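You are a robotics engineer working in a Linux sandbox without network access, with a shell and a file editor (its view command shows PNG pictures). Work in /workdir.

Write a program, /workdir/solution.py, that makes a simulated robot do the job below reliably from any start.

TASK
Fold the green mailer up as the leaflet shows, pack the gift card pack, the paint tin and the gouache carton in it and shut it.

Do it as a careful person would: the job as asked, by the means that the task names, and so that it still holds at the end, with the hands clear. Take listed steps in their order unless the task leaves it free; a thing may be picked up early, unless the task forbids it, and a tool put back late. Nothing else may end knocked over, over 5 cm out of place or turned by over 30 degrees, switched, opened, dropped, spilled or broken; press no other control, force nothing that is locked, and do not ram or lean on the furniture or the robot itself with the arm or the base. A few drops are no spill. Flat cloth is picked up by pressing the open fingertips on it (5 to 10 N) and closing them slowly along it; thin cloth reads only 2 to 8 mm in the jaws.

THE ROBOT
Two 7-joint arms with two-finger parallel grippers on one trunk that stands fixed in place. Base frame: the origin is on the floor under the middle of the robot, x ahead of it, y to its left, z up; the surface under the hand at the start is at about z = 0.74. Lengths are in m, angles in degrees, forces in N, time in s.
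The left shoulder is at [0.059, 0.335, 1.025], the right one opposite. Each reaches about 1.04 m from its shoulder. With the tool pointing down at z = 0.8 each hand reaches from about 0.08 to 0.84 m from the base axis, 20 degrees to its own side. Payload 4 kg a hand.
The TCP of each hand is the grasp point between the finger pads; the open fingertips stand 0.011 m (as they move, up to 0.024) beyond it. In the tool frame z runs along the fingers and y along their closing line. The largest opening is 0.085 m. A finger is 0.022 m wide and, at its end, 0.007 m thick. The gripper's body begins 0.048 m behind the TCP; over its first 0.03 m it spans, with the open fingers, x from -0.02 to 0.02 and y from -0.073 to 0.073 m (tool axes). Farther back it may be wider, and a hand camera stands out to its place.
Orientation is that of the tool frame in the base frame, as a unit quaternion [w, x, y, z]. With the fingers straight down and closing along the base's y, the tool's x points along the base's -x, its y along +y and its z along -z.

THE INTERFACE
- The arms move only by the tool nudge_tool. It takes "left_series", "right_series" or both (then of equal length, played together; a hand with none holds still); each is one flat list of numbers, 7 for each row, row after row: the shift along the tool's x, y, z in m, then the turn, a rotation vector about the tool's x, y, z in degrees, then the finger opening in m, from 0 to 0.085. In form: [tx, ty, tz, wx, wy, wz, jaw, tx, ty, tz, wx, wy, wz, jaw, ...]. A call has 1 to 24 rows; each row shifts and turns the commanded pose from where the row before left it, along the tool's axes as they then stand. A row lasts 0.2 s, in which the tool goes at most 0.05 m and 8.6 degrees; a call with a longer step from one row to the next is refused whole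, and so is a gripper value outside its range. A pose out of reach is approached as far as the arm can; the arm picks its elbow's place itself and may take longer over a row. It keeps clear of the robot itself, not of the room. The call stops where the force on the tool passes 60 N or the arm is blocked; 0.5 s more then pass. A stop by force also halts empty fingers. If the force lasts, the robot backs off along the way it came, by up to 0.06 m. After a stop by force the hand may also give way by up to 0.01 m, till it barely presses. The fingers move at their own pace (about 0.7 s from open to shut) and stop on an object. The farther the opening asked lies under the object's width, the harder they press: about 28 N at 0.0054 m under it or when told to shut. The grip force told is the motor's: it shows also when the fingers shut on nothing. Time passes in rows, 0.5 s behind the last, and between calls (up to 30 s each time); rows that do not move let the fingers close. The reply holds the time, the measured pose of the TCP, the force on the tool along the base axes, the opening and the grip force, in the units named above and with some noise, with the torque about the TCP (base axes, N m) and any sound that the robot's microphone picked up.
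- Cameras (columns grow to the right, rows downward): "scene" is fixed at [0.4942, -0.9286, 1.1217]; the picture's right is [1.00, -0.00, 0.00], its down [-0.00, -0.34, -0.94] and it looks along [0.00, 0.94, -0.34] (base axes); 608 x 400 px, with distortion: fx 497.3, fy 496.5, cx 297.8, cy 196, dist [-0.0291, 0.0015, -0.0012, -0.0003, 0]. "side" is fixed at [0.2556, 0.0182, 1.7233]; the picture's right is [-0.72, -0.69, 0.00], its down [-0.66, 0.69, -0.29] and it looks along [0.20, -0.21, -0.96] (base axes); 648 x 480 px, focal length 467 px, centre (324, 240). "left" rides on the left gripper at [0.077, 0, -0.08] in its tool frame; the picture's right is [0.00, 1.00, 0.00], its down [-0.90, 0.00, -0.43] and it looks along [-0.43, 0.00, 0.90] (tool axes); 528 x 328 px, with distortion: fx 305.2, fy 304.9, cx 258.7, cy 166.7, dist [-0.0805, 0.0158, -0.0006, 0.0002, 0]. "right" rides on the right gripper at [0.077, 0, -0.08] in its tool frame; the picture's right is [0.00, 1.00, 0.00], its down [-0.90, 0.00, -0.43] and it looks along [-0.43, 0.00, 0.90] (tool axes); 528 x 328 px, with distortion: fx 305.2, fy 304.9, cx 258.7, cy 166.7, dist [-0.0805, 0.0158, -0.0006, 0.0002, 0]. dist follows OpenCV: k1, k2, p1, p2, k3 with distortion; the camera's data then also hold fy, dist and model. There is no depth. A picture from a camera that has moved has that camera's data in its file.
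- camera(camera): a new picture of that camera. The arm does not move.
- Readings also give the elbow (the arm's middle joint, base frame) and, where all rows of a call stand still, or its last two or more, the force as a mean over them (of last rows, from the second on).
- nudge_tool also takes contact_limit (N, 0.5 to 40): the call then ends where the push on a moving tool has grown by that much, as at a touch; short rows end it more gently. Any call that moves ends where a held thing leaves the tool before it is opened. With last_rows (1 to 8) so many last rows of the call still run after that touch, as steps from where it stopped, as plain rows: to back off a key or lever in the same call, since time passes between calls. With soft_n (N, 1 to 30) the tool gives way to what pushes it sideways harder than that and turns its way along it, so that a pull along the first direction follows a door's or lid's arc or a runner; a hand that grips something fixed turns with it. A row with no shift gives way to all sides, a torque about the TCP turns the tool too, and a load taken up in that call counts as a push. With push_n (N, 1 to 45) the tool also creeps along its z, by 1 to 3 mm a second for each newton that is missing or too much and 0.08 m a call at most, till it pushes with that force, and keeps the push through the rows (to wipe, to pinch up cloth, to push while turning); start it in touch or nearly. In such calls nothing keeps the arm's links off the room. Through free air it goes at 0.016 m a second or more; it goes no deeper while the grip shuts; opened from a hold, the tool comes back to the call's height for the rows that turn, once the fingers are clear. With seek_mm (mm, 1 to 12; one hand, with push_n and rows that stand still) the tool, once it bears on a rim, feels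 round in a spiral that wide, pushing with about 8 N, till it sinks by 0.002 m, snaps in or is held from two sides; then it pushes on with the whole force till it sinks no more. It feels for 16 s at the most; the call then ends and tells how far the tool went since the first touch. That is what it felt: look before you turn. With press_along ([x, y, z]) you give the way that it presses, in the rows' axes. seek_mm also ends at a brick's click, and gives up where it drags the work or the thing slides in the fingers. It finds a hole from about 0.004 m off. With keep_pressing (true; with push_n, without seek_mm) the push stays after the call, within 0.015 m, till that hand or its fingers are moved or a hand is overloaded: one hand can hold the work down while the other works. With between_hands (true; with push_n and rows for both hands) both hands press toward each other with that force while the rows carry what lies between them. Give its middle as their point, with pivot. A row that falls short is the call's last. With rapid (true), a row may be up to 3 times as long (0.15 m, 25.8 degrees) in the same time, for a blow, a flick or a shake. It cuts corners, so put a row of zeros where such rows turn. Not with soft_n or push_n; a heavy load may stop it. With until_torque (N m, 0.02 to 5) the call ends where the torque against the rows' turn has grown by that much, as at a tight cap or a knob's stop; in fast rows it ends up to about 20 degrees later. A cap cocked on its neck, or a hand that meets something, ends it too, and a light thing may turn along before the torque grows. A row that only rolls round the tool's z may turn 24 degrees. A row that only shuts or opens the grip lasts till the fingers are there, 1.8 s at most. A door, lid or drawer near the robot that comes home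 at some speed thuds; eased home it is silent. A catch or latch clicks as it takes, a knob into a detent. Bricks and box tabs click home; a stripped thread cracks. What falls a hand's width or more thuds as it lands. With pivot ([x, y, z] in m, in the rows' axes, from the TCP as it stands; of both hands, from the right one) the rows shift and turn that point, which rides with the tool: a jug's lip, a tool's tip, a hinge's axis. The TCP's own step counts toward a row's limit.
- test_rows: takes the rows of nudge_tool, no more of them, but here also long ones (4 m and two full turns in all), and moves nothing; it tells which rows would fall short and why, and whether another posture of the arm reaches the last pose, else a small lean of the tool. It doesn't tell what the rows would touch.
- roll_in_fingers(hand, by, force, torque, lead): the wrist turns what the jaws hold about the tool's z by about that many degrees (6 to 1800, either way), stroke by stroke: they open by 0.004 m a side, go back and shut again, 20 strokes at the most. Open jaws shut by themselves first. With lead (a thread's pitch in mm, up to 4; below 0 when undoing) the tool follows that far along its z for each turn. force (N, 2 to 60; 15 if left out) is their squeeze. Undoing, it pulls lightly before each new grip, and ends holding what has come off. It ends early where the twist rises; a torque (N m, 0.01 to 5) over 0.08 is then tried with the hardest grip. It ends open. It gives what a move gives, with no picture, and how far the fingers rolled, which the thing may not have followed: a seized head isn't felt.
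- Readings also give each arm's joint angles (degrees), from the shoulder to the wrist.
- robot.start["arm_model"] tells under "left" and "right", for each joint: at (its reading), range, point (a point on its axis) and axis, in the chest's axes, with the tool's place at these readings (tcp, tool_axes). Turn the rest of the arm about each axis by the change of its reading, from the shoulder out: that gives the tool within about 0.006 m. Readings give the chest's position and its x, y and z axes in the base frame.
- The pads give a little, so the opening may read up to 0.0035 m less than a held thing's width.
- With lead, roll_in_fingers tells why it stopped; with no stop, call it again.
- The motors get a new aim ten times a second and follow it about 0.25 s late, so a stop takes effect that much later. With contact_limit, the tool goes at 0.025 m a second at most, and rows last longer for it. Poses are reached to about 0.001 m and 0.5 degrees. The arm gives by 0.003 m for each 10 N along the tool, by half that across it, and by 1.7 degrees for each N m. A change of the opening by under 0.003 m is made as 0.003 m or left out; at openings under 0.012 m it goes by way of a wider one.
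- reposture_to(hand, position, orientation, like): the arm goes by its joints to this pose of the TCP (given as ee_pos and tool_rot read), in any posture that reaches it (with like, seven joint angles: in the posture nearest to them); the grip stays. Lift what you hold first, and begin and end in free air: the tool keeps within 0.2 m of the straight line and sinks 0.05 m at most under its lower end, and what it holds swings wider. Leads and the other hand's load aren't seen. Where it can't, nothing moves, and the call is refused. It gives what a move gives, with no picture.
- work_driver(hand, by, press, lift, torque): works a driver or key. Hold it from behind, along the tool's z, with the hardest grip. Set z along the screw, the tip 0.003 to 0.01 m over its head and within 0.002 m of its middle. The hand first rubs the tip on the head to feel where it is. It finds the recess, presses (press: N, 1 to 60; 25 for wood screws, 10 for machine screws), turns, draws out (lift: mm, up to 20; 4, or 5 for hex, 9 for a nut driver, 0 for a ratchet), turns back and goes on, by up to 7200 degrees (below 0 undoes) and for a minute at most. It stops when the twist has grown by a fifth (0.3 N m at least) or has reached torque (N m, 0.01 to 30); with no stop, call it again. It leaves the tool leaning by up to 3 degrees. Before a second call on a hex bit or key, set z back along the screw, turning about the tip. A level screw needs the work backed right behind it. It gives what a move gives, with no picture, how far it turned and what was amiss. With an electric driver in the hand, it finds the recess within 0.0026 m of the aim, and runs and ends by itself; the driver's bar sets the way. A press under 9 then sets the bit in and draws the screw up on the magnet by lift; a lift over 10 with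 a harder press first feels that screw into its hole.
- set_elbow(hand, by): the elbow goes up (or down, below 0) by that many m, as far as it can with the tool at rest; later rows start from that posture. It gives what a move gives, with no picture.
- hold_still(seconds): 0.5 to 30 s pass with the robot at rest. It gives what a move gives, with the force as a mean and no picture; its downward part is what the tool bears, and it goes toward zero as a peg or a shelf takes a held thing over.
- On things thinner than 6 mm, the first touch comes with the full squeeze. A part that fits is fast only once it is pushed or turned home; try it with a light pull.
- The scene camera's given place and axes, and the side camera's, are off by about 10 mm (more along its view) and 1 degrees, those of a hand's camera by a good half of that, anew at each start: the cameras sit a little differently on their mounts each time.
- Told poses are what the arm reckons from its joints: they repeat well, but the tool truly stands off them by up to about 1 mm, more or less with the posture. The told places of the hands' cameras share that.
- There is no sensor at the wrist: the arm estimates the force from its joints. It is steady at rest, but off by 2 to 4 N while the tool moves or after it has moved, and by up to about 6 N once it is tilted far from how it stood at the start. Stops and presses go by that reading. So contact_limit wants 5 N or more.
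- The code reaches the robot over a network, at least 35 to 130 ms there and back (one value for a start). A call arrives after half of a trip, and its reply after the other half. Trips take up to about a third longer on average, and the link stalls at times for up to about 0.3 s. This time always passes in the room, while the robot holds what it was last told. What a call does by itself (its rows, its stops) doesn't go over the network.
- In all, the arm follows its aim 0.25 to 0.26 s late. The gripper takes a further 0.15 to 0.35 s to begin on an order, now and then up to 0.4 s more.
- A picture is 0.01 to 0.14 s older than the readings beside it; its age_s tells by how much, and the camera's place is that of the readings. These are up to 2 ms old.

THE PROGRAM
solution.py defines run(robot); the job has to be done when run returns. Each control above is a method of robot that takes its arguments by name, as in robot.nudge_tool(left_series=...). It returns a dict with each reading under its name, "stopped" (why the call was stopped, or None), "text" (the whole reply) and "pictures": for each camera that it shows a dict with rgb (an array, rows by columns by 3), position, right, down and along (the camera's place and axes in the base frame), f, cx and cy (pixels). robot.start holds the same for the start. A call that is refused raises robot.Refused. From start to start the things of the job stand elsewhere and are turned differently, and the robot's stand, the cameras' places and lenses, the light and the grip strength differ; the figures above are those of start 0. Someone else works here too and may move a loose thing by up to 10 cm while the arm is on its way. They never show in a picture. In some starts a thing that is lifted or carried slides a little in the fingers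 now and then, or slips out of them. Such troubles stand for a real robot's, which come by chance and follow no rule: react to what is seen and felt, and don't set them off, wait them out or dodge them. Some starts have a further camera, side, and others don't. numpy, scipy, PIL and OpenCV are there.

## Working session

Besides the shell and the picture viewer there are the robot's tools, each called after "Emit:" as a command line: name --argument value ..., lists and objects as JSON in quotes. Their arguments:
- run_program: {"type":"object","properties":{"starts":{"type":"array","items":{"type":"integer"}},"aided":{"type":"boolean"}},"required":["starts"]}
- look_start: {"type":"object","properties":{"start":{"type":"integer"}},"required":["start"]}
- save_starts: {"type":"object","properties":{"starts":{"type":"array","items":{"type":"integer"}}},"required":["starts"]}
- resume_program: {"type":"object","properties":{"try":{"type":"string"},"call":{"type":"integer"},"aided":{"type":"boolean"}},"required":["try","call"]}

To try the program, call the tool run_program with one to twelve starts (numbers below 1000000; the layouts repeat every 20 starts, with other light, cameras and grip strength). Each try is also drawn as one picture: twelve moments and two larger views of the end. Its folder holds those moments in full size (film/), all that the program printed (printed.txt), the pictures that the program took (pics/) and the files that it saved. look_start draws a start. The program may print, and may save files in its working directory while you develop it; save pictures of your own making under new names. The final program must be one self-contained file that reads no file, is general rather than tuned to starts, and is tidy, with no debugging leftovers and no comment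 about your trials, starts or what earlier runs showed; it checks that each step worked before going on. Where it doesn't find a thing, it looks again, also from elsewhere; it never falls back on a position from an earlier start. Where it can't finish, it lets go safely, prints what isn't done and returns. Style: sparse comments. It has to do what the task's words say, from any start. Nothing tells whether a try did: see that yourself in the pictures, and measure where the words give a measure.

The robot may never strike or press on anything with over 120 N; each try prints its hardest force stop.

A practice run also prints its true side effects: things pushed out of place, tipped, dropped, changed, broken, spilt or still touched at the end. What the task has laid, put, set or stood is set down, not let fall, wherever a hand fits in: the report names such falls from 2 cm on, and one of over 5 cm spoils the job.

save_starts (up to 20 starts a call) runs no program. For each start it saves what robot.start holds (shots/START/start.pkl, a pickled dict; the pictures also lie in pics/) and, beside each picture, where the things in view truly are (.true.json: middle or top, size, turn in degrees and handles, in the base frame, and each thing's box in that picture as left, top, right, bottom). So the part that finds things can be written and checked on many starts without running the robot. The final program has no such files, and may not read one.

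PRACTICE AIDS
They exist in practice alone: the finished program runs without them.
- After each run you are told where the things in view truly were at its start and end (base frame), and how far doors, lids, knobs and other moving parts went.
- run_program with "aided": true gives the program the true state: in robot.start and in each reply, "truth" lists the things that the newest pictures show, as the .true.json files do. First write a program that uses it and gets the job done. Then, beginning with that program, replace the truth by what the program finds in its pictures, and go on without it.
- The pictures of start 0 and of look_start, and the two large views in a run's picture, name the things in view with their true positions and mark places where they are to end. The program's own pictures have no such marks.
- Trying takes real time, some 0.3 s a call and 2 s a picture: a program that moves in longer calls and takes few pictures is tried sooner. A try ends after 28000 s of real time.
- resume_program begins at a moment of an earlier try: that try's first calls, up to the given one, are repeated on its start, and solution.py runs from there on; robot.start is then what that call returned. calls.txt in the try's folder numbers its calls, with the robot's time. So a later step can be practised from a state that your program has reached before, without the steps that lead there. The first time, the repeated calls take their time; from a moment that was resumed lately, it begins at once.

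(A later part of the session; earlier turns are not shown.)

```bash
cd /workdir && wc -l src/*.py && cat src/b.py
```

```text
  186 src/a.py
  219 src/b.py
   96 src/c.py
  720 src/d.py
   98 src/debug.py
 1319 total
# ---------------------------------------------------------------- seeing

GREEN = 0.3


class Shot:
    """A hand camera's picture. `mount` corrects that camera's place (mm) and axes (degrees)."""

    def __init__(self, picture, mount):
        self.data, self.mount = picture, mount
        self.rgb = np.asarray(picture['rgb'], np.float32)
        r, g, b = np.moveaxis(cv2.GaussianBlur(self.rgb, (0, 0), 0.7), 2, 0)
        self.excess = g - (r + b) / 2
        self.green = np.log((g + 6) ** 2 / ((r + 6) * (b + 6))) * (g > r)

    def pixel(self, P, mount=None):
        c, m = self.data, self.mount if mount is None else mount
        R = np.array([c['right'], c['down'], c['along']], float)
        d = (P - np.array(c['position']) - m[:3] @ R / 1000) @ (fromvec(m[3:]) @ R).T
        depth = np.maximum(d[..., 2], 1e-3)
        x, y = d[..., 0] / depth, d[..., 1] / depth
        r2 = np.minimum(x * x + y * y, 2)
        k1, k2, p1, p2, k3 = c.get('dist', [0] * 5)
        k = 1 + r2 * (k1 + r2 * (k2 + r2 * k3))
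        return np.stack([c['f'] * (x * k + 2 * p1 * x * y + p2 * (r2 + 2 * x * x)) + c['cx'],
                         c.get('fy', c['f']) * (y * k + 2 * p2 * x * y + p1 * (r2 + 2 * y * y)) + c['cy']], -1)

    def inside(self, q, margin=1):
        return ((q >= margin) & (q < np.array(self.green.shape[::-1]) - margin)).all(-1)

    def plan(self, xs, ys, z=TABLE):
        """The picture as a map of the level z, rows along x and columns along y, and where it is valid."""
        q = self.pixel(np.stack(np.broadcast_arrays(xs[:, None], ys, z), -1)).astype(np.float32)
        return cv2.remap(self.rgb, q[..., 0], q[..., 1], cv2.INTER_LINEAR), self.inside(q)


def sample(image, q):
    return map_coordinates(image, [q[..., 1], q[..., 0]], order=1, mode='nearest')


def border(panel):
    """For each edge of the panel, points along it and its direction."""
    return [(np.linspace(a, b, 2 + int(np.linalg.norm(b - a) / 6))[:-1], unit(b - a))
            for a, b in zip(panel, np.roll(panel, -1, 0))]


def silhouette(shot, B, model):
    cover = np.zeros(shot.green.shape, np.float32)
    for panel in model:
        q = shot.pixel(B.point(np.vstack([run for run, _ in border(panel)])))
        cv2.fillPoly(cover, [np.int32(np.clip(q, -3000, 3000) * 8)], 1, shift=3)
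    return cover


def best_angle(shots, B, model_at):
    """The angle for which model_at(angle) agrees best with the green in the pictures."""
    return max(range(0, 130, 5),
               key=lambda a: sum((silhouette(s, B, model_at(a)) * ((s.green > GREEN) - 0.5)).sum() for s in shots))


def outline(shot, B, model):
    """Model points that lie on its outline in this picture, their pixels and the outward normals there."""
    cover = silhouette(shot, B, model)
    pts, ways = map(np.array, zip(*[(p, way) for panel in model for run, way in border(panel) for p in run[1:]]))
    q = shot.pixel(B.point(pts))
    t = shot.pixel(B.point(pts + ways)) - q
    n = t[:, ::-1] * [1, -1] / (np.linalg.norm(t, axis=1)[:, None] + 1e-9)
    ahead, behind = [sum(sample(cover, q + n * d) > 0.2 for d in ds) for ds in ((2.2, 4), (-2.2, -4))]
    ok = shot.inside(q, 5) & (np.abs(ahead - behind) == 2)
    return pts[ok], q[ok], (n * np.sign(behind - ahead)[:, None])[ok]


def edges(shot, B, model, reach):
    """Where the green ends within `reach` pixels of the outline, and the number of places looked at."""
    pts, q, n = outline(shot, B, model)
    t, k = np.arange(-reach - 3, reach + 3.1, 0.5), np.arange(len(q))
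    line = q[:, None] + n[:, None] * t[:, None]
    g = sample(shot.green, line)
    before, after = g[:, :-12], g[:, 12:]
    fall = (g[:, 4:-8] - g[:, 8:-4]) * (before > np.maximum(after + 0.25, GREEN)) * (after < GREEN)
    i = np.argmax(fall * (1 - 0.3 * np.abs(t[6:-6]) / reach), 1)
    window = sample(shot.excess, line)[k[:, None], i[:, None] + np.arange(13)]
    high, low = window[:, :2].mean(1, keepdims=True), window[:, -2:].mean(1, keepdims=True)
    q = q + n * (t[i] - 0.25 + np.clip((window - low) / np.maximum(high - low, 1), 0, 1).sum(1) / 2)[:, None]
    ok = (fall[k, i] > 0.08) & shot.inside(q, 4)
    return pts[ok], q[ok], n[ok], len(k)


def fit(shots, B, model, mounts=()):
    """Refines B, and the camera mounts given, till the outline lies on the edges seen; also the share that does."""
    prior = np.r_[0.01, 0.01, 0.01, 1, np.tile([0.025] * 3 + [1.6] * 3, len(mounts))]

    def shifted(x):
        return Frame(B.o[0] + x[0] / 1000, B.o[1] + x[1] / 1000, B.yaw + x[2])

    def gaps(x):
        change = {id(m): x[4 + 6 * i:10 + 6 * i] for i, m in enumerate(mounts)}
        return x[3] + np.concatenate([
            ((s.pixel(shifted(x).point(pts), s.mount + change.get(id(s.mount), 0)) - q) * n).sum(1)
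            for s, (pts, q, n, _) in zip(shots, seen)])

    for reach in (18, 12, 7, 4, 4):
        seen = [edges(s, B, model, reach) for s in shots]
        x = np.zeros(len(prior))
        r = gaps(x)
        if len(r) < 15:
            return B, 0
        J = np.array([(gaps(d * 0.01) - r) / 0.01 for d in np.eye(len(x))]).T
        for _ in range(8):
            w = 1 / (1 + ((r + J @ x) * 5 / reach) ** 2)
            x = -np.linalg.solve(J.T @ (J * w[:, None]) + np.diag(prior),
                                 J.T @ (w * r) + prior * np.r_[np.zeros(4), np.ravel(mounts)])
        r, B = gaps(x), shifted(x)
        for i, m in enumerate(mounts):
            m += x[4 + 6 * i:10 + 6 * i]
    return B, (np.abs(r) < 1.8).sum() / sum(looked for *_, looked in seen)


def search(shots, B, model, span, turn):
    """The frame within span (mm) and turn (degrees) of B at which the model lies most on green."""
    dots = []
    for panel in model:
        middle = panel.mean(0)
        axes = np.linalg.svd(panel - middle)[2][:2]
        flat, k = np.float32((panel - middle) @ axes.T), np.arange(-300., 300, 20)
        dots += [middle + [a, b] @ axes for a in k for b in k if cv2.pointPolygonTest(flat, (a, b), False) > 0]
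    k = np.linspace(-span, span, 27) / 1000
    shifts, yaws = np.stack(np.meshgrid(k, k, 0), -1).reshape(-1, 1, 3), B.yaw + np.arange(-turn, turn + 1, 4)
    score = np.zeros((len(yaws), len(shifts)))
    for s in shots:
        gain = cv2.GaussianBlur(np.float32(s.green > GREEN), (0, 0), 3) - 0.4
        for row, yaw in zip(score, yaws):
            q = s.pixel(Frame(*B.o[:2], yaw).point(dots) + shifts)
            ok = s.inside(q)
            q = (q * ok[..., None]).astype(int)
            row += (gain[q[..., 1], q[..., 0]] * ok).sum(1)
    i, j = np.unravel_index(score.argmax(), score.shape)
    return Frame(*(B.o + shifts[j, 0])[:2], wrap(yaws[i]))


def table_edge(shots):
    """x of the table's near edge: the farthest of the long lines that run across in front of the robot."""
    xs, ys, steps = np.arange(0.12, 0.42, 0.001), np.arange(-0.5, 0.4, 0.004), []
    for s in shots:
        im, ok = s.plan(xs, ys)
        im = np.log(cv2.blur(im, (5, 1)) + 10)
        steps.append(np.where(ok[4:] & ok[:-4], np.linalg.norm(im[4:] - im[:-4], axis=2), np.nan))
    line = np.array([np.nanmedian(row) if np.isfinite(row).sum() > 100 else 0 for row in np.hstack(steps)])
    strong = np.flatnonzero(line > 0.12)
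    if not len(strong):
        return None
    near = slice(max(strong[-1] - 8, 0), strong[-1] + 3)
    return np.average(xs[2:-2][near], weights=line[near] ** 2)


def gap_to_blank(B, points):
    shape = np.float32(BLANK[0][:, :2])
    return np.array([-cv2.pointPolygonTest(shape, (u, v), True) for u, v, _ in B.local(points)])


def clutter(shots, B, edge):
    """Points of the table at which the views agree that something stands beside the blank."""
    xs, ys = np.arange(edge + 0.02, 0.9, 0.003), np.arange(-0.62, 0.3, 0.003)
    busy, seen = np.zeros((2, len(xs), len(ys)))
    for s in shots:
        im, ok = s.plan(xs, ys)
        grey = cv2.GaussianBlur(im.mean(2), (0, 0), 0.7)
        ok = cv2.erode(np.uint8(ok & (grey > 60)), np.ones((5, 5))) > 0
        contrast = cv2.morphologyEx(np.log(grey + 10), cv2.MORPH_GRADIENT, np.ones((3, 3)))
        busy += ok & (cv2.dilate(contrast, np.ones((3, 3))) > 0.09)
        seen += ok
    solid = cv2.erode(np.uint8((seen >= 2) & (busy > 0.7 * seen)), np.ones((4, 4)))
    i, j = 3 * np.array(np.nonzero(solid[::3, ::3]))
    points = np.c_[xs[i], ys[j], np.full(len(i), TABLE)]
    return points[gap_to_blank(B, points) > 14]


def pale_patch(image):
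    disc = cv2.getStructuringElement(cv2.MORPH_ELLIPSE, (51, 51))
    return cv2.morphologyEx(image, cv2.MORPH_TOPHAT, disc) > 0.18


# Sizes in mm. `seat` is where the underside belongs in the mailer, the length running from front to back.
# A look is a patch's size, its weight and its colour (brightness, red/green, green/blue as logarithms).
Item = namedtuple('Item', 'name length width tall seat looks')
GOODS = (
    Item('gift card pack', 85, 54, 16, (20, 2, THICK),
         [((24, 54), 1, lambda g, rg, gb: (gb > 0.14) & (rg > 0.42 * gb) & (g > -1.2)),
          ((85, 54), 0.7, lambda g, rg, gb: pale_patch(g + rg) & (np.abs(gb) < 0.14))]),
    Item('paint tin', 72, 50, 17, (29, 2, THICK + 16),
         [((72, 50), 1, lambda g, rg, gb: (g < -0.28) & (g > -1.5) & (gb < -0.04) & (rg < 0.1))]),
    Item('gouache carton', 92, 26, 19, (-32, 2, THICK),
         [((92, 26), 1, lambda g, rg, gb: (gb > 0.22) & (rg < 0.42 * gb) & (rg > -0.1))]))


def find_item(shot, item, near, span, floor, edge):
    """The frame (u along its length) of the item lying at height `floor` behind the table's edge, and its match."""
    cell = 1.5
    xs, ys = [c + np.arange(-span - 60, span + 60, cell) / 1000 for c in near[:2]]
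    im, ok = shot.plan(xs, ys, TABLE + (floor + 0.9 * item.tall) / 1000)
    plain = shot.rgb[(shot.green < GREEN / 2) & (shot.rgb.min(2) >= 0.7 * shot.rgb.max(2))]
    white = np.percentile(plain, 85, axis=0) + 1
    r, g, b = np.moveaxis(np.log(cv2.GaussianBlur(im, (0, 0), 0.8) / white + 0.03), 2, 0)
    k, best = np.arange(-42, 43) * cell, (0, *near[:2], -90)
    for (length, width), weight, colour in item.looks:
        mask = np.uint8(colour(g, r - g, g - b) & ok & (xs[:, None] > edge + 0.02))
        for contour in cv2.findContours(mask, cv2.RETR_EXTERNAL, cv2.CHAIN_APPROX_SIMPLE)[0]:
            if cv2.contourArea(contour) * cell ** 2 < 1.6 * length * width:
                cv2.fillPoly(mask, [contour], 1)
        for yaw in range(-200, -20, 2):
            beyond = np.maximum(np.abs(k[:, None] * cosd(yaw) + k * sind(yaw)) - length / 2,
                                np.abs(k * cosd(yaw) - k[:, None] * sind(yaw)) - width / 2)
            core, whole = [np.clip((m - beyond) / cell + 0.5, 0, 1) for m in (0, 9)]
            score = weight * cv2.filter2D(np.float32(mask), -1, core / core.sum() - (whole - core) / (whole - core).sum())
            i, j = np.unravel_index(score.argmax(), score.shape)
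            best = max(best, (score[i, j], xs[i], ys[j], yaw))
    return Frame(*best[1:], floor=floor), best[0]
```

```bash
cd /workdir && cat src/a.py && cat mk.py
```

```text
"""Folds the green mailer, packs the three goods in it and shuts it.

Places on the mailer are (u, v, z) in mm from the middle of its base: u to the right, v toward the lid.
"""
from collections import namedtuple

import cv2
import numpy as np
from scipy.ndimage import map_coordinates
from scipy.spatial.transform import Rotation

X, Y, Z = np.eye(3)
TABLE = 0.740
HANDS = ('left', 'right')
Pose = namedtuple('Pose', 'p R jaw')


class Trouble(Exception):
    pass


# ---------------------------------------------------------------- geometry

def sind(a):
    return np.sin(np.radians(a))


def cosd(a):
    return np.cos(np.radians(a))


def wrap(a, lo=-180):
    return (a - lo) % 360 + lo


def unit(v):
    return np.asarray(v, float) / np.linalg.norm(v)


def fromvec(v):
    return Rotation.from_rotvec(np.radians(v)).as_matrix()


def tovec(R):
    return np.degrees(Rotation.from_matrix(R).as_rotvec())


def rot(axis, angle):
    return fromvec(unit(axis) * angle)


def down(az):
    """Tool axes with the fingers straight down and the tool's x at this azimuth."""
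    return np.array([[cosd(az), sind(az), 0], [sind(az), -cosd(az), 0], [0, 0, -1.]])


def azimuth_and_lean(R):
    n = np.cross(R[:, 2], Z)
    s = np.linalg.norm(n)
    lean = n / max(s, 1e-9) * np.degrees(np.arctan2(s, -R[2, 2]))
    x = fromvec(-lean) @ R[:, 0]
    return np.degrees(np.arctan2(x[1], x[0])), lean


def tip_reach(opening):
    """How far the fingertips stand beyond the TCP (m)."""
    return np.sqrt(0.0575 ** 2 - (opening / 2 - 0.0057) ** 2) - 0.033


def moved(pose, mm):
    return pose._replace(p=pose.p + np.asarray(mm, float) / 1000)


def drawn(pose, mm):
    return moved(pose, -pose.R[:, 2] * mm)


def jawed(pose, mm):
    return pose._replace(jaw=mm / 1000)


class Frame:
    """A place `floor` mm above the table. With side = -1 it is mirrored, so one motion serves both halves."""

    def __init__(self, x, y, yaw, side=1, floor=0):
        self.o, self.yaw, self.side, self.floor = np.array([x, y, TABLE + floor / 1000]), yaw, side, floor
        self.R = rot(Z, yaw) * [side, 1, 1]

    def mirrored(self, side):
        return Frame(*self.o[:2], self.yaw, side)

    def point(self, p):
        return self.o + np.asarray(p, float) @ self.R.T / 1000

    def local(self, p):
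        return (p - self.o) @ self.R * 1000

    def tool(self, p, az, lean=0, toward=0, jaw=0, at=(0, 0, 0)):
        """The pose with the fingertips (or the tool's point `at` from them) on p, the hand leaning toward an azimuth."""
        R = self.R @ rot((-sind(toward), cosd(toward), 0), lean) @ down(az)
        p = self.point(p) - R @ (Z * tip_reach(jaw / 1000) + np.array(at) / 1000)
        return Pose(p, R * [1, self.side, 1], jaw / 1000)

    def along(self, p, back, x, jaw):
        """The pose with the fingertips on p and the hand in the direction `back` from them."""
        z, x = -self.R @ back, self.R @ x
        return Pose(self.point(p) - z * tip_reach(jaw / 1000), np.array([x, np.cross(z, x), z]).T, jaw / 1000)

    def turn(self, pose, p, axis, angle):
        Q, c = self.R @ rot(axis, angle) @ self.R.T, self.point(p)
        return Pose(c + Q @ (pose.p - c), Q @ pose.R, pose.jaw)

    def carry(self, pose, other):
        Q = other.R @ self.R.T
        return Pose(other.o + Q @ (pose.p - self.o), Q @ pose.R, pose.jaw)

    def way_to(self, other):
        turn = wrap(other.yaw - self.yaw)
        n = 2 + int(max(abs(turn) / 6, np.linalg.norm(other.o - self.o) / 0.025))
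        return [Frame(*(self.o + (other.o - self.o) * t)[:2], self.yaw + turn * t) for t in np.linspace(0, 1, n)]

    def near(self, other, mm, degrees):
        return np.linalg.norm(other.o - self.o) < mm / 1000 and abs(wrap(other.yaw - self.yaw)) < degrees


def upright(x, y, z, az):
    return Pose(np.array([x, y, z]), down(az), 0.085)


# ---------------------------------------------------------------- the mailer's shape

THICK = 2.7
HINGE = THICK / 2
LID_HINGE = np.array([0, 54, 63 + HINGE])
LID_LENGTH = 104.5


def arc(u, v, r, a0, a1):
    return [(u + r * cosd(a), v + r * sind(a)) for a in np.linspace(a0, a1, 5)]


WING = [(0, 2), (15.5, 6.6), (28, 14.8), (41.7, 29.4), (54, 46.8), (54, 79.4), (0, 98.6)]
FLAP = [(72.5, 0), *arc(50.5, 35.5, 22, 0, 90)]


def blank_outline():
    side = [(219.5, 48.7), (158, 51.4), (151.3, 51.5), (151.3, 55.5), (85, 55.5),
            (85, 56.5), (135, 56.5), (135, 98), (112, 113), (85, 115), (85, 117)]
    half = [*arc(0, -117, 11, 90, 0), *[(u, -v) for u, v in side[::-1]], *side, (77, 117),
            *[(77 + u, 117 + v) for u, v in WING], (77, 221.5), *[(u, 221.5 + v) for u, v in FLAP]]
    return np.array([(u, v, THICK) for u, v in half] + [(-u, v, THICK) for u, v in half[:0:-1]])


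def lid_way(angle):
    """From the lid's hinge toward its far edge; 0 is upright, 90 shut."""
    return np.array([0, -sind(angle), cosd(angle)])


def lid_panels(hinge, lid, flap, wings):
    out, face = lid_way(lid), lid_way(lid + 90)
    top = [hinge + u * X + s * out for u, s in ((77, 0), (77, LID_LENGTH), (-77, LID_LENGTH), (-77, 0))]
    tuck = [hinge + LID_LENGTH * out + side * u * X + s * lid_way(lid + flap) for side in (1, -1) for u, s in FLAP[::side]]
    return [top, tuck, *[[hinge + side * (77 + d * cosd(wing)) * X + s * out + d * sind(wing) * face for d, s in WING]
                         for side, wing in zip((1, -1), wings)]]


def box_panels(lid=-29, flap=48, right=98, left=98):
    base = np.array([(89.3, 55.3, 0), (-89.3, 55.3, 0), (-89.3, -55.3, 0), (89.3, -55.3, 0)])
    walls = [[a, b, b + 65.3 * Z, a + 65.3 * Z] for a, b in zip(base, np.roll(base, 1, 0))]
    return [np.array(panel) for panel in (base, *walls, *lid_panels(LID_HINGE, lid, flap, (right, left)))]


def half_made(back):
    """The mailer with its sides still flat and its back wall at an angle."""
    foot = np.array([0, 54, HINGE])
    hinge = foot + 63 * lid_way(back - 90)
    flat = [(219, 52, 0), (-219, 52, 0), (-219, -52, 0), (219, -52, 0)]
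    wall = [foot + 85 * X, foot - 85 * X, hinge - 85 * X, hinge + 85 * X]
    return [np.array(panel) for panel in (flat, wall, *lid_panels(hinge, max(back - 120, -90), 0, (0, 0)))]


BLANK = [blank_outline()]
OPEN_BOX = box_panels()
SHUT_BOX = box_panels(90, 90)


#!/usr/bin/env python3
"""mk.py final | mk.py dbg [-x extra.py] [-r rundir time first_step]"""
import sys,pickle,glob,os
a=sys.argv[1:]
src=''.join(open(f'src/{k}.py').read() for k in 'abcd')
if a[0]!='final':
    dbg=open('src/debug.py').read()
    if '-x' in a: dbg=dbg.replace('#EXTRA',open(a[a.index('-x')+1]).read())
    if '-r' in a:
        run,t,first=a[a.index('-r')+1:][:3]; d=glob.glob(f'runs/*{run}')[0]; t=float(t)
        calls=[l.split() for l in open(d+'/calls.txt')]
        c=min([c for c in calls if c[3]=='nudge_tool'],key=lambda c:abs(float(c[1])-t)); print('try',os.path.basename(d),'call',c[0],c[1])
        L=pickle.load(open(d+'/log.pkl','rb')); k=min(L,key=lambda k:abs(k-float(c[1]))); assert abs(k-float(c[1]))<0.5,k
        import re
        names=re.findall(r'job\.(\w+)\)',src[src.index('def run('):src.index('for i, (_, step)')])
        dbg=dbg.replace('RESUME = None','RESUME = '+repr(L[k]['state'])).replace('SKIP = ()','SKIP = '+repr(names[:names.index(first)]))
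        pickle.dump(L[k]['start'],open('v/resume.pkl','wb'))
    src+=dbg
open('solution.py','w').write(src)
```

```bash
cd /workdir && cat src/c.py && sed -n 1,400p src/d.py
```

```text
# ---------------------------------------------------------------- moving

class Rig:
    """Moves the hands through absolute poses. Hands in `steady` are kept on their last aim meanwhile."""

    def __init__(self, robot):
        self.robot, self.last = robot, robot.start
        self.cmd = {h: self.pose(h) for h in HANDS}
        self.aim, self.rest, self.steady, self.clicks = dict(self.cmd), {}, set(), 0
        self.mounts = {h: np.zeros(6) for h in HANDS}

    def pose(self, hand):
        w, *xyz = self.last[hand + '_tool_rot']
        return Pose(np.array(self.last[hand + '_ee_pos'], float), Rotation.from_quat([*xyz, w]).as_matrix(),
                    float(np.clip(self.last[hand + '_grip_width'], 0, 0.085)))

    def opening(self, hand):
        return self.last[hand + '_grip_width'] * 1000

    def force(self, hand):
        return np.array(self.last[hand + '_contact_force'], float)

    def look(self, *hands):
        return [Shot(self.robot.camera(camera=h)['pictures'][h], self.mounts[h]) for h in hands]

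    def posture(self, hand, pose, joints):
        *xyz, w = Rotation.from_matrix(pose.R).as_quat().tolist()
        self.last = self.robot.reposture_to(hand=hand, position=pose.p.tolist(), orientation=[w, *xyz], like=joints)
        self.cmd[hand] = self.aim[hand] = self.pose(hand)

    def turning(self, hand, a, b):
        """The size of the turn from a to b and its course; large ones go the way round that the wrist allows."""
        v = tovec(a.R.T @ b.R)
        if np.linalg.norm(v) < 50:
            return np.linalg.norm(v), lambda t: a.R @ fromvec(v * t)
        (az0, lean0), (az1, lean1) = azimuth_and_lean(a.R), azimuth_and_lean(b.R)
        wrist = self.last[hand + '_joint angles'][6]
        az0 = wrap(az0, 140 - wrist if hand == 'left' else wrist - 155)
        az1 = wrap(az1, 140 if hand == 'left' else -170)
        size = abs(az1 - az0) + np.linalg.norm(lean1 - lean0)
        return size, lambda t: fromvec(lean0 + (lean1 - lean0) * t) @ down(az0 + (az1 - az0) * t)

    def rows(self, ways, step, turn):
        rows, now = [], {h: self.cmd[h] for h in ways}
        for i in range(max(map(len, ways.values()))):
            goal = {h: way[min(i, len(way) - 1)] for h, way in ways.items()}
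            turns = {h: self.turning(h, now[h], goal[h]) for h in ways}
            n = max(np.ceil(max(np.linalg.norm(goal[h].p - now[h].p) * 1000 / step, turns[h][0] / turn, 1)) for h in ways)
            rows += [{h: Pose(now[h].p + (goal[h].p - now[h].p) * t, turns[h][1](t), goal[h].jaw) for h in ways}
                     for t in np.arange(1, n + 1) / n]
            now = goal
        return rows

    def series(self, hand, poses):
        """The poses as steps. The robot rounds these, so `cmd` follows the rounded ones."""
        numbers = []
        for b in poses:
            a = self.cmd[hand]
            shift, turn = np.round((b.p - a.p) @ a.R, 4), np.round(tovec(a.R.T @ b.R), 1)
            self.cmd[hand] = Pose(a.p + a.R @ shift, a.R @ fromvec(turn), b.jaw)
            numbers += [*shift.tolist(), *turn.tolist(), float(b.jaw)]
        return numbers

    def go(self, step=40, turn=8, touch=None, **ways):
        """Plays the ways given by hand, at `step` mm a row. Returns why it stopped short, or None."""
        ways = {**{h: [self.aim[h]] for h in self.steady}, **{h: w if isinstance(w, list) else [w] for h, w in ways.items()}}
        self.aim.update({h: way[-1] for h, way in ways.items()})
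        rows = self.rows(ways, step, turn)
        while rows:
            series = {h + '_series': self.series(h, [row[h] for row in rows[:24]]) for h in ways}
            self.last = self.robot.nudge_tool(**series, **({'contact_limit': touch} if touch else {}))
            self.clicks += self.last['text'].count('click')
            why = self.last['stopped'] or ('out of reach' if 'out of reach' in self.last['text'] else None)
            if why:
                i = np.argmin([sum(np.linalg.norm(row[h].p - self.pose(h).p) for h in ways) for row in rows[:24]])
                self.cmd.update({h: self.pose(h)._replace(jaw=rows[i][h].jaw) for h in ways})
                self.rest = {h: [row[h] for row in rows[i:]] for h in ways}
                return why
            rows = rows[24:]
        return None

    def move(self, step=40, turn=8, **ways):
        """As go, but all the way: a panel that slides out from between the fingers is no reason to stop."""
        for _ in range(5):
            why = self.go(step, turn, **ways)
            if not why:
                return
            if 'left the tool' not in why:
                break
            ways = self.rest
        raise Trouble('a move fell short: ' + why)

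    def wait(self, hand, seconds):
        self.move(**{hand: [self.aim[hand]] * max(1, int((seconds - 0.5) / 0.2))})


# ---------------------------------------------------------------- the job

HOME = (0.42, -0.21, -90)
ASIDE = (0.39, -0.275, -90)
TRAY, RIM = 4, 65


def hands(B):
    """The hand on the frame's +u side, and the other one."""
    return HANDS[::-B.side]


def touching(B, p, normal, az, lean, toward):
    """Shut fingertips laid against a panel whose middle plane goes through p."""
    R, n = B.tool(p, az, lean, toward).R, B.R @ normal
    return B.tool(p + normal * (HINGE + 10 * abs(R[:, 0] @ n) + 5 * abs(R[:, 1] @ n)), az, lean, toward)


def front_grip(B, wall=90, tilt=0):
    """The left hand's hold on the front wall, that wall at an angle and the base tilted up about its back crease."""
    pose = B.turn(B.tool((-62, -54, HINGE + 36), 0), (0, -54, HINGE), X, 90 - wall)
    return B.turn(pose, (0, 54, HINGE), X, -tilt)


def side_chain(outer, inner, s):
    """The point s mm along the inner side wall, and that wall's outward normal, at the two walls' angles."""
    way = [np.array([cosd(a), 0, sind(a)]) for a in (outer, (outer + inner) / 2, inner)]
    return np.array([88, 0, HINGE]) + 63.3 * way[0] + 6.7 * way[1] + s * way[2], np.cross(Y, way[2])


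def around(item, F, above=0, spare=-4):
    """The hand about an item that lies at F, or `above` that, open by `spare` more than its width."""
    return jawed(F.tool((0, 0, above + item.tall - 11), 0, jaw=item.width + max(spare, 0)), item.width + spare)


class Job:
    def __init__(self, robot):
        self.rig = Rig(robot)
        self.B = self.edge = self.clutter = self.load = None

    # -- finding things

    def survey(self):
        """Finds the blank, the table's edge and the goods, and calibrates the hand cameras on the blank."""
        g = self.rig
        g.posture('left', upright(0.45, 0.22, 1.08, 180), [-10, 26, -38, 84, 16, 76, 151])
        g.posture('right', upright(0.45, -0.26, 1.08, 180), [-34, 35, -77, 85, 34, 86, 138])
        views = [((0.42, 0.05, 180), (0.44, -0.26, 180)), ((0.42, 0.05, -90), (0.42, -0.33, -90)),
                 ((0.42, 0.20, 90), (0.42, -0.04, 90))]
        for z in (1.10, 1.13, 1.16):
            shots = []
            for view in views:
                g.move(**{h: [upright(x, y, z, az)] * 3 for h, (x, y, az) in zip(HANDS, view)})
                shots += g.look(*HANDS)
            views.reverse()
            for mount in g.mounts.values():
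                mount[:] = 0
            rough = search(shots[1::2], Frame(0.45, -0.15, 0), BLANK, 200, 180)
            self.B, share = fit(shots, rough, BLANK, list(g.mounts.values()))
            self.edge = table_edge(shots)
            if share > 0.75 and self.edge:
                self.clutter = clutter(shots, self.B, self.edge)
                return
        raise Trouble("the blank or the table's edge is not to be seen")

    def sight(self, model, eyes, least):
        """Where the mailer is seen, also when it has been moved; None if the pictures don't show it."""
        shots = self.rig.look(*eyes)
        B, share = fit(shots, self.B, model)
        if share < least:
            B, share = fit(shots, search(shots, self.B, model, 120, 48), model)
        return B if share >= least else None

    def unmoved(self, model, eyes, least, mm, degrees):
        B, share = fit(self.rig.look(*eyes), self.B, model)
        return share >= least and B.near(self.B, mm, degrees)

    def sight_blank(self):
        F = Frame(*self.B.o[:2], -90)
        for z in (150, 200, 260):
            self.rig.move(left=[F.tool((-115, 0, z), 125, jaw=85)] * 3, right=[F.tool((115, 0, z), 55, jaw=85)] * 3)
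            B = self.sight(BLANK, HANDS, 0.6)
            if B:
                return B
        raise Trouble('the blank is not to be seen')

    # -- front and back wall

    def slide_route(self, goal):
        """The way to slide the blank to the goal that keeps it farthest from the other things and the trunk."""
        B = self.B

        def cost(way):
            crowding = sum(np.sum(np.clip(25 - gap_to_blank(F, self.clutter), 0, None) ** 2) for F in way)
            overhang = sum(max(0, 190 - 1000 * F.point(BLANK[0])[:, 0].min()) ** 2 for F in way)
            return crowding + 10 * overhang + 30 * len(way)

        vias = [Frame(x, y, yaw) for x in (B.o[0], goal.o[0] + 0.05) for y in (B.o[1], goal.o[1] - 0.02)
                for yaw in (B.yaw, goal.yaw)]
        return min([B.way_to(goal)] + [B.way_to(via) + via.way_to(goal) for via in vias], key=cost)

    def slide_to_edge(self):
        """Slides the blank under two fingertips till its front wall overhangs the table."""
        g, goal = self.rig, Frame(self.edge + 0.101, -0.23, -90)

        def tips(F, z):
            half = wrap(goal.yaw - B.yaw) / 2
            v = np.clip(2 * half, -40, 40)
            return {'left': F.tool((-120, -v, z - 2), 100 + half, 14, 185 + half),
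                    'right': F.tool((120, v, z), 70 + half, 15, 70 + half)}

        for _ in range(6):
            B = self.B = self.sight_blank()
            if 1000 * abs(B.o[0] - goal.o[0]) + abs(wrap(B.yaw - goal.yaw)) < 5 and B.near(goal, 20, 3):
                return
            g.move(**tips(B, 90))
            if not self.unmoved(BLANK, HANDS, 0.4, 12, 5):
                continue
            g.move(**tips(B, 15))
            g.move(step=5, **tips(B, 0))
            way = self.slide_route(Frame(*(goal.o + 0.1 * (goal.o - B.o))[:2], goal.yaw + 0.1 * wrap(goal.yaw - B.yaw)))
            g.move(step=12, **{h: [tips(F, 0)[h] for F in way] for h in HANDS})
            g.move(**tips(way[-1], 50))
            self.B = goal
        raise Trouble("the blank would not slide to the table's edge")

    def raise_front(self):
        """Hooks the overhanging front wall up with one finger and pinches it."""
        g = self.rig

        def hook(angle, gap, dip=11, jaw=70):
            p = (-62, -54 - 63 * cosd(angle) - gap, HINGE + 63 * sind(angle))
            return B.tool(p, 0, 15, -90, jaw, (0, jaw / 2, -dip))

        for _ in range(3):
            self.slide_to_edge()
            B = self.B
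            g.move(left=drawn(hook(0, 5), 80), right=B.tool((-20, 60, 70), 135, 35, 45))
            g.move(left=drawn(hook(0, 5), 20), right=B.tool((-55, 42, 20), 135, 35, 45))
            if not self.unmoved(BLANK, HANDS, 0.3, 5, 3):
                g.move(**{h: moved(g.aim[h], Z * 100) for h in HANDS})
                continue
            g.move(step=6, left=hook(0, 5), right=B.tool((-55, 42, -1), 135, 35, 45))
            g.steady = {'right'}
            g.move(step=2, left=hook(0, -3))
            g.move(step=4, left=[hook(*w) for w in ((8, -3), (20, -2.5), (35, -2), (50, -1.5), (75, -1.5))])
            g.move(step=4, left=[hook(75, -1.5, 25, jaw) for jaw in (70, 40, 14)])
            g.move(left=front_grip(B, 75))
            g.steady = {'left'}
            g.move(right=drawn(g.cmd['right'], 100))
            if self.holds('left'):
                return
            self.let_go('left')
        raise Trouble('the front wall could not be picked up')

    def holds(self, hand, low=1.5, high=5):
        return low < self.rig.opening(hand) < high

    def let_go(self, hand):
        g = self.rig
        g.steady.discard(hand)
        g.move(**{hand: [jawed(g.aim[hand], 24)] * 2})
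        g.move(**{hand: drawn(g.aim[hand], 70)})

    def carry(self, hand, x, y, yaw, **others):
        g, B, goal = self.rig, self.B, Frame(x, y, yaw)
        way = [B.carry(g.aim[hand], F) for F in B.way_to(goal)]
        g.move(**{hand: [moved(pose, Z * 0.5) for pose in way] + way[-1:]}, **others)
        self.B = goal
        if not self.holds(hand, high=12):
            raise Trouble('the mailer slipped out of the fingers')

    def bend_back(self):
        """Pins the lid and swings the base up, which starts the back wall's crease."""
        g, B = self.rig, self.B

        def pin(z, out=0):
            return B.tool((45 + out, 140 + out / 2, z), 120, 45, 30)

        swing = [(82, 5), (74, 10), (60, 20), (48, 32), (38, 45), (28, 58), (20, 70), (12, 82), (4, 93), (-4, 103)]
        g.move(left=front_grip(B), right=pin(100, 40))
        g.move(right=pin(15))
        g.move(step=5, right=pin(3))
        g.steady = set(HANDS)
        g.move(left=[front_grip(B, *w) for w in swing])
        g.wait('left', 3)
        g.move(left=[front_grip(B, *w) for w in swing[:4:-1]])
        g.steady = {'left'}
        g.move(right=[pin(20, 10), pin(40, 60), B.tool((260, 150, 100), 100, 40, 10)])
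        g.move(left=[front_grip(B, *w) for w in ((38, 45), (50, 32), (62, 20), (76, 10), (90, 0), (105, 0))])

    def overbend_back(self):
        """Folds the back wall far over, so that it springs back to upright."""
        g = self.rig
        self.carry('left', 0.42, -0.15, -175, right=self.B.tool((300, 110, 150), 90, 40, 0))
        B = self.B

        def push(angle, lean, r=54):
            p = np.array([0, 54 + r * cosd(angle), HINGE + r * sind(angle)])
            return touching(B, p, np.array([0, sind(angle), -cosd(angle)]), 180, lean, 90)

        g.move(right=[B.tool((0, v, z), 180, 60, 90) for v, z in ((260, 60), (200, 40), (140, 40))])
        way = ((55, 60, 105), (70, 57, 105), (85, 52, 105), (100, 45, 95), (115, 38, 82),
               (128, 34, 72), (138, 32, 72), (148, 32, 72))
        g.move(step=8, turn=6, right=[push(a, lean) for a, lean, _ in way], left=[front_grip(B, w) for *_, w in way])
        for angle in (156, 164, 170, 175):
            g.move(step=4, right=[push(angle, 32, 52)] * 8)
        g.wait('right', 5)
        g.move(step=10, right=[push(*w) for w in ((155, 32), (135, 32), (120, 35), (100, 45), (80, 52), (60, 55))])
        g.move(right=B.tool((60, 280, 140), 180, 45, 90), left=front_grip(B))
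        self.carry('left', 0.42, -0.22, -90, right=Frame(0.42, -0.22, -90).tool((280, 0, 130), 90, 45))

    def raise_back(self):
        self.carry('left', min(self.B.o[0], 0.385), -0.22, -90)
        self.bend_back()
        for _ in range(2):
            self.overbend_back()
            self.watch(230, -20, 220)
            angle = best_angle(self.rig.look('right'), self.B, half_made)
            self.rig.move(right=self.B.tool((280, 0, 130), 90, 45))
            if angle >= 65:
                return
        raise Trouble('the back wall does not stay up')

    # -- side walls

    def fold_ear(self, B, end):
        """Sweeps the ear of the back (end = 1) or front (-1) wall inward, far enough for it to stay."""
        g, h = self.rig, hands(B)[0]

        def tip(angle, gap=0):
            way, normal = np.array([[cosd(angle), -end * sind(angle), 0], [sind(angle), end * cosd(angle), 0]])
            return touching(B, np.array([85, end * 55, 10]) + 40 * way + gap * normal, normal, 90, 52, 0)

        first, behind = (-45, B.tool((98, 114, 10), 90, 52)) if end > 0 else (-5, tip(-5, 15))
        g.move(**{h: [drawn(behind, 70), behind]})
        g.move(step=10, **{h: [tip(a) for a in np.linspace(first, 155, 12)]})
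        g.wait(h, 3)
        g.move(step=15, **{h: [tip(135, 1), tip(115, 2), tip(95, 4), drawn(tip(85, 8), 70)]})

    def roll_side(self, B, lifted):
        """Gets under the side wall while the other hand holds the mailer `lifted`, and rolls it over the ears."""
        g, (h, holder), v = self.rig, hands(B), -6
        level = g.aim[holder]

        def lead(outer, inner, s, lean, jaw=0):
            p, n = side_chain(outer, inner, s)
            return B.tool(p + v * Y + n * (HINGE + 3.5 * abs(sind(inner + lean))), 90, lean, 0, jaw, (0, -jaw / 2 - 3.5, 0))

        def fork(outer, inner, s, r):
            p, n = side_chain(outer, inner, s)
            p, q = p + n * HINGE, np.array([88, 0, HINGE]) + rot(Y, -outer) @ [r, 0, -HINGE]
            d = p - q
            return B.tool((p + q) / 2 + v * Y, 90, np.degrees(np.arctan2(d[2], -d[0])), 0, np.linalg.norm(d))

        g.move(**{h: B.tool((250, v, 60), 90, 52)})
        g.move(step=15, **{holder: lifted, h: B.tool((240, v, 9), 90, 50)})
        g.move(step=10, **{h: [B.tool((206, v, 9), 90, 50), B.tool((198, v, 21), 90, 57)]})
        g.move(step=10, **{holder: level, h: B.tool((190, v, 36), 90, 58)})
        g.move(step=10, **{h: [lead(*w, 44, 58) for w in ((25, 41), (40, 58), (55, 77), (70, 100))]})
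        g.move(step=5, **{h: lead(82, 122, 42, 56, 30)})
        for w in ((88, 142, 40, 50), (90, 162, 40, 47), (90, 185, 40, 43), (90, 205, 40, 40), (90, 222, 42, 35),
                  (90, 235, 48, 24), (90, 245, 52, 16)):
            g.move(step=4, turn=4, **{h: fork(*w)})
        self.lock_side(B, v)

    def lock_side(self, B, v):
        """Works the inner wall up to the outer one, drags its tabs down into their slots and presses the top flat."""
        g, h = self.rig, hands(B)[0]

        def astride(z, jaw):
            return B.tool((89.4, v, z), 90, jaw=jaw, at=(0, jaw / 2, 0))

        g.clicks = 0
        for z in (12, 10, 9, 9, 8, 8, 7, 7):
            width = g.opening(h)
            g.move(step=3, **{h: [astride(z, width + 3)] * 2})
            g.move(step=2, **{h: [jawed(astride(z, max(width - 6, 9.4)), 0)] * 3})
            if g.opening(h) < 12:
                for z in (4, 0, -3, -6, -9):
                    if g.clicks < 2 and g.force(h)[2] < 38:
                        g.move(step=2, **{h: jawed(astride(z, 9.4), 0)})
                g.move(step=6, **{h: jawed(astride(5, 9.4), 0)})
            if g.clicks >= 2:
                break
        g.move(**{h: [B.tool((84.6, v, 12), 90, jaw=26)] * 3 + [B.tool((84.6, v, 85), 90, jaw=26), B.tool((83, 0, 78), 90)]})
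        for z in (62, 55, 51, 48):
            g.move(step=3, **{h: B.tool((83, 0, z), 90)})
            if g.force(h)[2] > 20:
                break
        g.move(**{h: B.tool((83, 0, 80), 90)})
        if g.clicks < 2:
            raise Trouble("a side wall's tabs did not click home")

    def right_side(self):
        g, B = self.rig, self.B
        self.fold_ear(B, 1)
        self.fold_ear(B, -1)
        self.roll_side(B, B.turn(front_grip(B, 75), (-219, 0, 0), Y, -8))
        g.move(step=15, right=[B.tool((84.6, 0, z), 90, jaw=30) for z in (80, 80, 34)])
        g.move(right=[B.tool((84.6, 0, 34), 90, jaw=14), jawed(B.tool((84.6, 0, 34), 90, jaw=9), 0)])
        if not self.holds('right', 7, 12):
            raise Trouble('the right side wall is not shut')
        g.steady.add('right')
        self.let_go('left')

    def left_side(self):
        g = self.rig
        self.carry('right', 0.39, -0.345, -90)
        M = self.B.mirrored(-1)
        self.fold_ear(M, 1)
        self.fold_ear(M, -1)
        self.roll_side(M, M.turn(g.aim['right'], (-88, 0, 0), Y, -11))
        g.move(left=moved(g.aim['left'], (0, 60, 60)))

    # -- the lid's wings and flap

    def pinch_front(self, B):
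        g, h = self.rig, hands(B)[0]

        def at(z, jaw):
            return B.tool((62, -54, z), 90 - 90 * B.side, jaw=jaw)

        g.move(**{h: at(110, 30)})
        g.move(step=15, **{h: [at(75, 30), at(37, 30)]})
        g.move(**{h: [at(37, 14), at(37, 0)]})
        if not self.holds(h):
            raise Trouble('the front wall could not be gripped')
        g.steady.add(h)

    def swing_panel(self, hand, fork, jaw, top, rest):
        """Takes a panel loosely between the fingers, swings it to `top` and leaves it at `rest`."""
        g = self.rig
        g.move(**{hand: [moved(drawn(fork(0, 70), 100), Z * 25), drawn(fork(0, 70), 65)]})
        g.move(step=15, **{hand: [fork(0, j) for j in (70, 30, 14)]})
        g.move(**{hand: fork(0, jaw)})
        g.move(**{hand: [fork(a, jaw) for a in np.linspace(0, top, 18)]})
        g.move(**{hand: [fork(a, jaw) for a in np.linspace(top, rest, 10)]})
        g.move(step=15, **{hand: [fork(rest, 20), drawn(fork(rest, 20), 70)]})

    def fold_wing(self, B):
        out, face = lid_way(-27), lid_way(63)

        def fork(angle, jaw):
            e = cosd(angle) * X + sind(angle) * face
            p = LID_HINGE + 77 * X + 62 * out + 28 * e
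            return B.along(p, cosd(20) * out + sind(20) * e, sind(20) * out - cosd(20) * e, jaw)

        self.swing_panel(hands(B)[0], fork, 7, 130, 65)

    def fold_flap(self, B):
        def fork(angle, jaw):
            e = lid_way(angle - 27)
            p = LID_HINGE + LID_LENGTH * lid_way(-27) + 40 * e + 20 * X
            return B.along(p, cosd(48) * e + sind(48) * X, cosd(48) * X - sind(48) * e, jaw)

        self.swing_panel(hands(B)[0], fork, 6, 108, 55)

    def crease_wing(self, B):
        """Squeezes the wing flat onto the lid, so that it springs back to square."""
        g, h, out, face = self.rig, hands(B)[0], lid_way(-28), lid_way(62)

        def at(u, behind, jaw=38):
            p = LID_HINGE + (u + 4.6) * X + 52 * out + (jaw / 2 - behind) * face
            return B.along(p, cosd(25) * X + sind(25) * out, cosd(25) * out - sind(25) * X, jaw)

        g.move(**{h: B.tool((150, 70, 200), 90, 30, 20, 38)})
        g.move(**{h: [moved(at(140, 12), Z * 25), at(122, 12)]})
        g.move(step=6, **{h: [at(96, 12), at(78, 8), at(58, 5)]})
        g.move(step=5, **{h: [at(56, 3, 22), at(42, 3, 22)]})
        g.move(**{h: [at(42, 2, jaw) for jaw in (14, 9, 9)]})
        g.wait(h, 3)
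        g.move(step=15, **{h: [at(42, 4, 22), at(50, 6, 36), at(100, 6, 36), at(130, 6, 36)]})
        g.move(**{h: B.tool((160, 30, 170), 90, 25, 0, 38)})

    def fold_lid_parts(self):
        g = self.rig
        self.carry('right', *HOME, left=moved(g.aim['left'], (0, 90, 0)))
        self.pinch_front(self.B.mirrored(-1))
        self.let_go('right')
        self.fold_wing(self.B)
        self.crease_wing(self.B)
        self.let_go('left')
        g.move(left=self.B.mirrored(-1).tool((200, -20, 150), 90, 20))
        self.pinch_front(self.B)
        self.carry('right', 0.42, -0.11, -90, left=moved(g.aim['left'], (0, 110, 0)))
        self.fold_wing(self.B.mirrored(-1))
        self.carry('right', 0.44, -0.22, -90)
        self.fold_flap(self.B.mirrored(-1))
        self.carry('right', 0.42, -0.32, -90)
        self.crease_wing(self.B.mirrored(-1))
        self.carry('right', *HOME, left=moved(g.aim['left'], (0, 110, 0)))
        self.let_go('right')

    def lid_parts(self):
        g = self.rig
        for _ in range(2):
            self.fold_lid_parts()
            self.bring_home()
            g.move(**{hands(B)[0]: [B.tool((200, -60, 230), -30, 30, -30, 85)] * 2 for B in (self.B, self.B.mirrored(-1))})
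```

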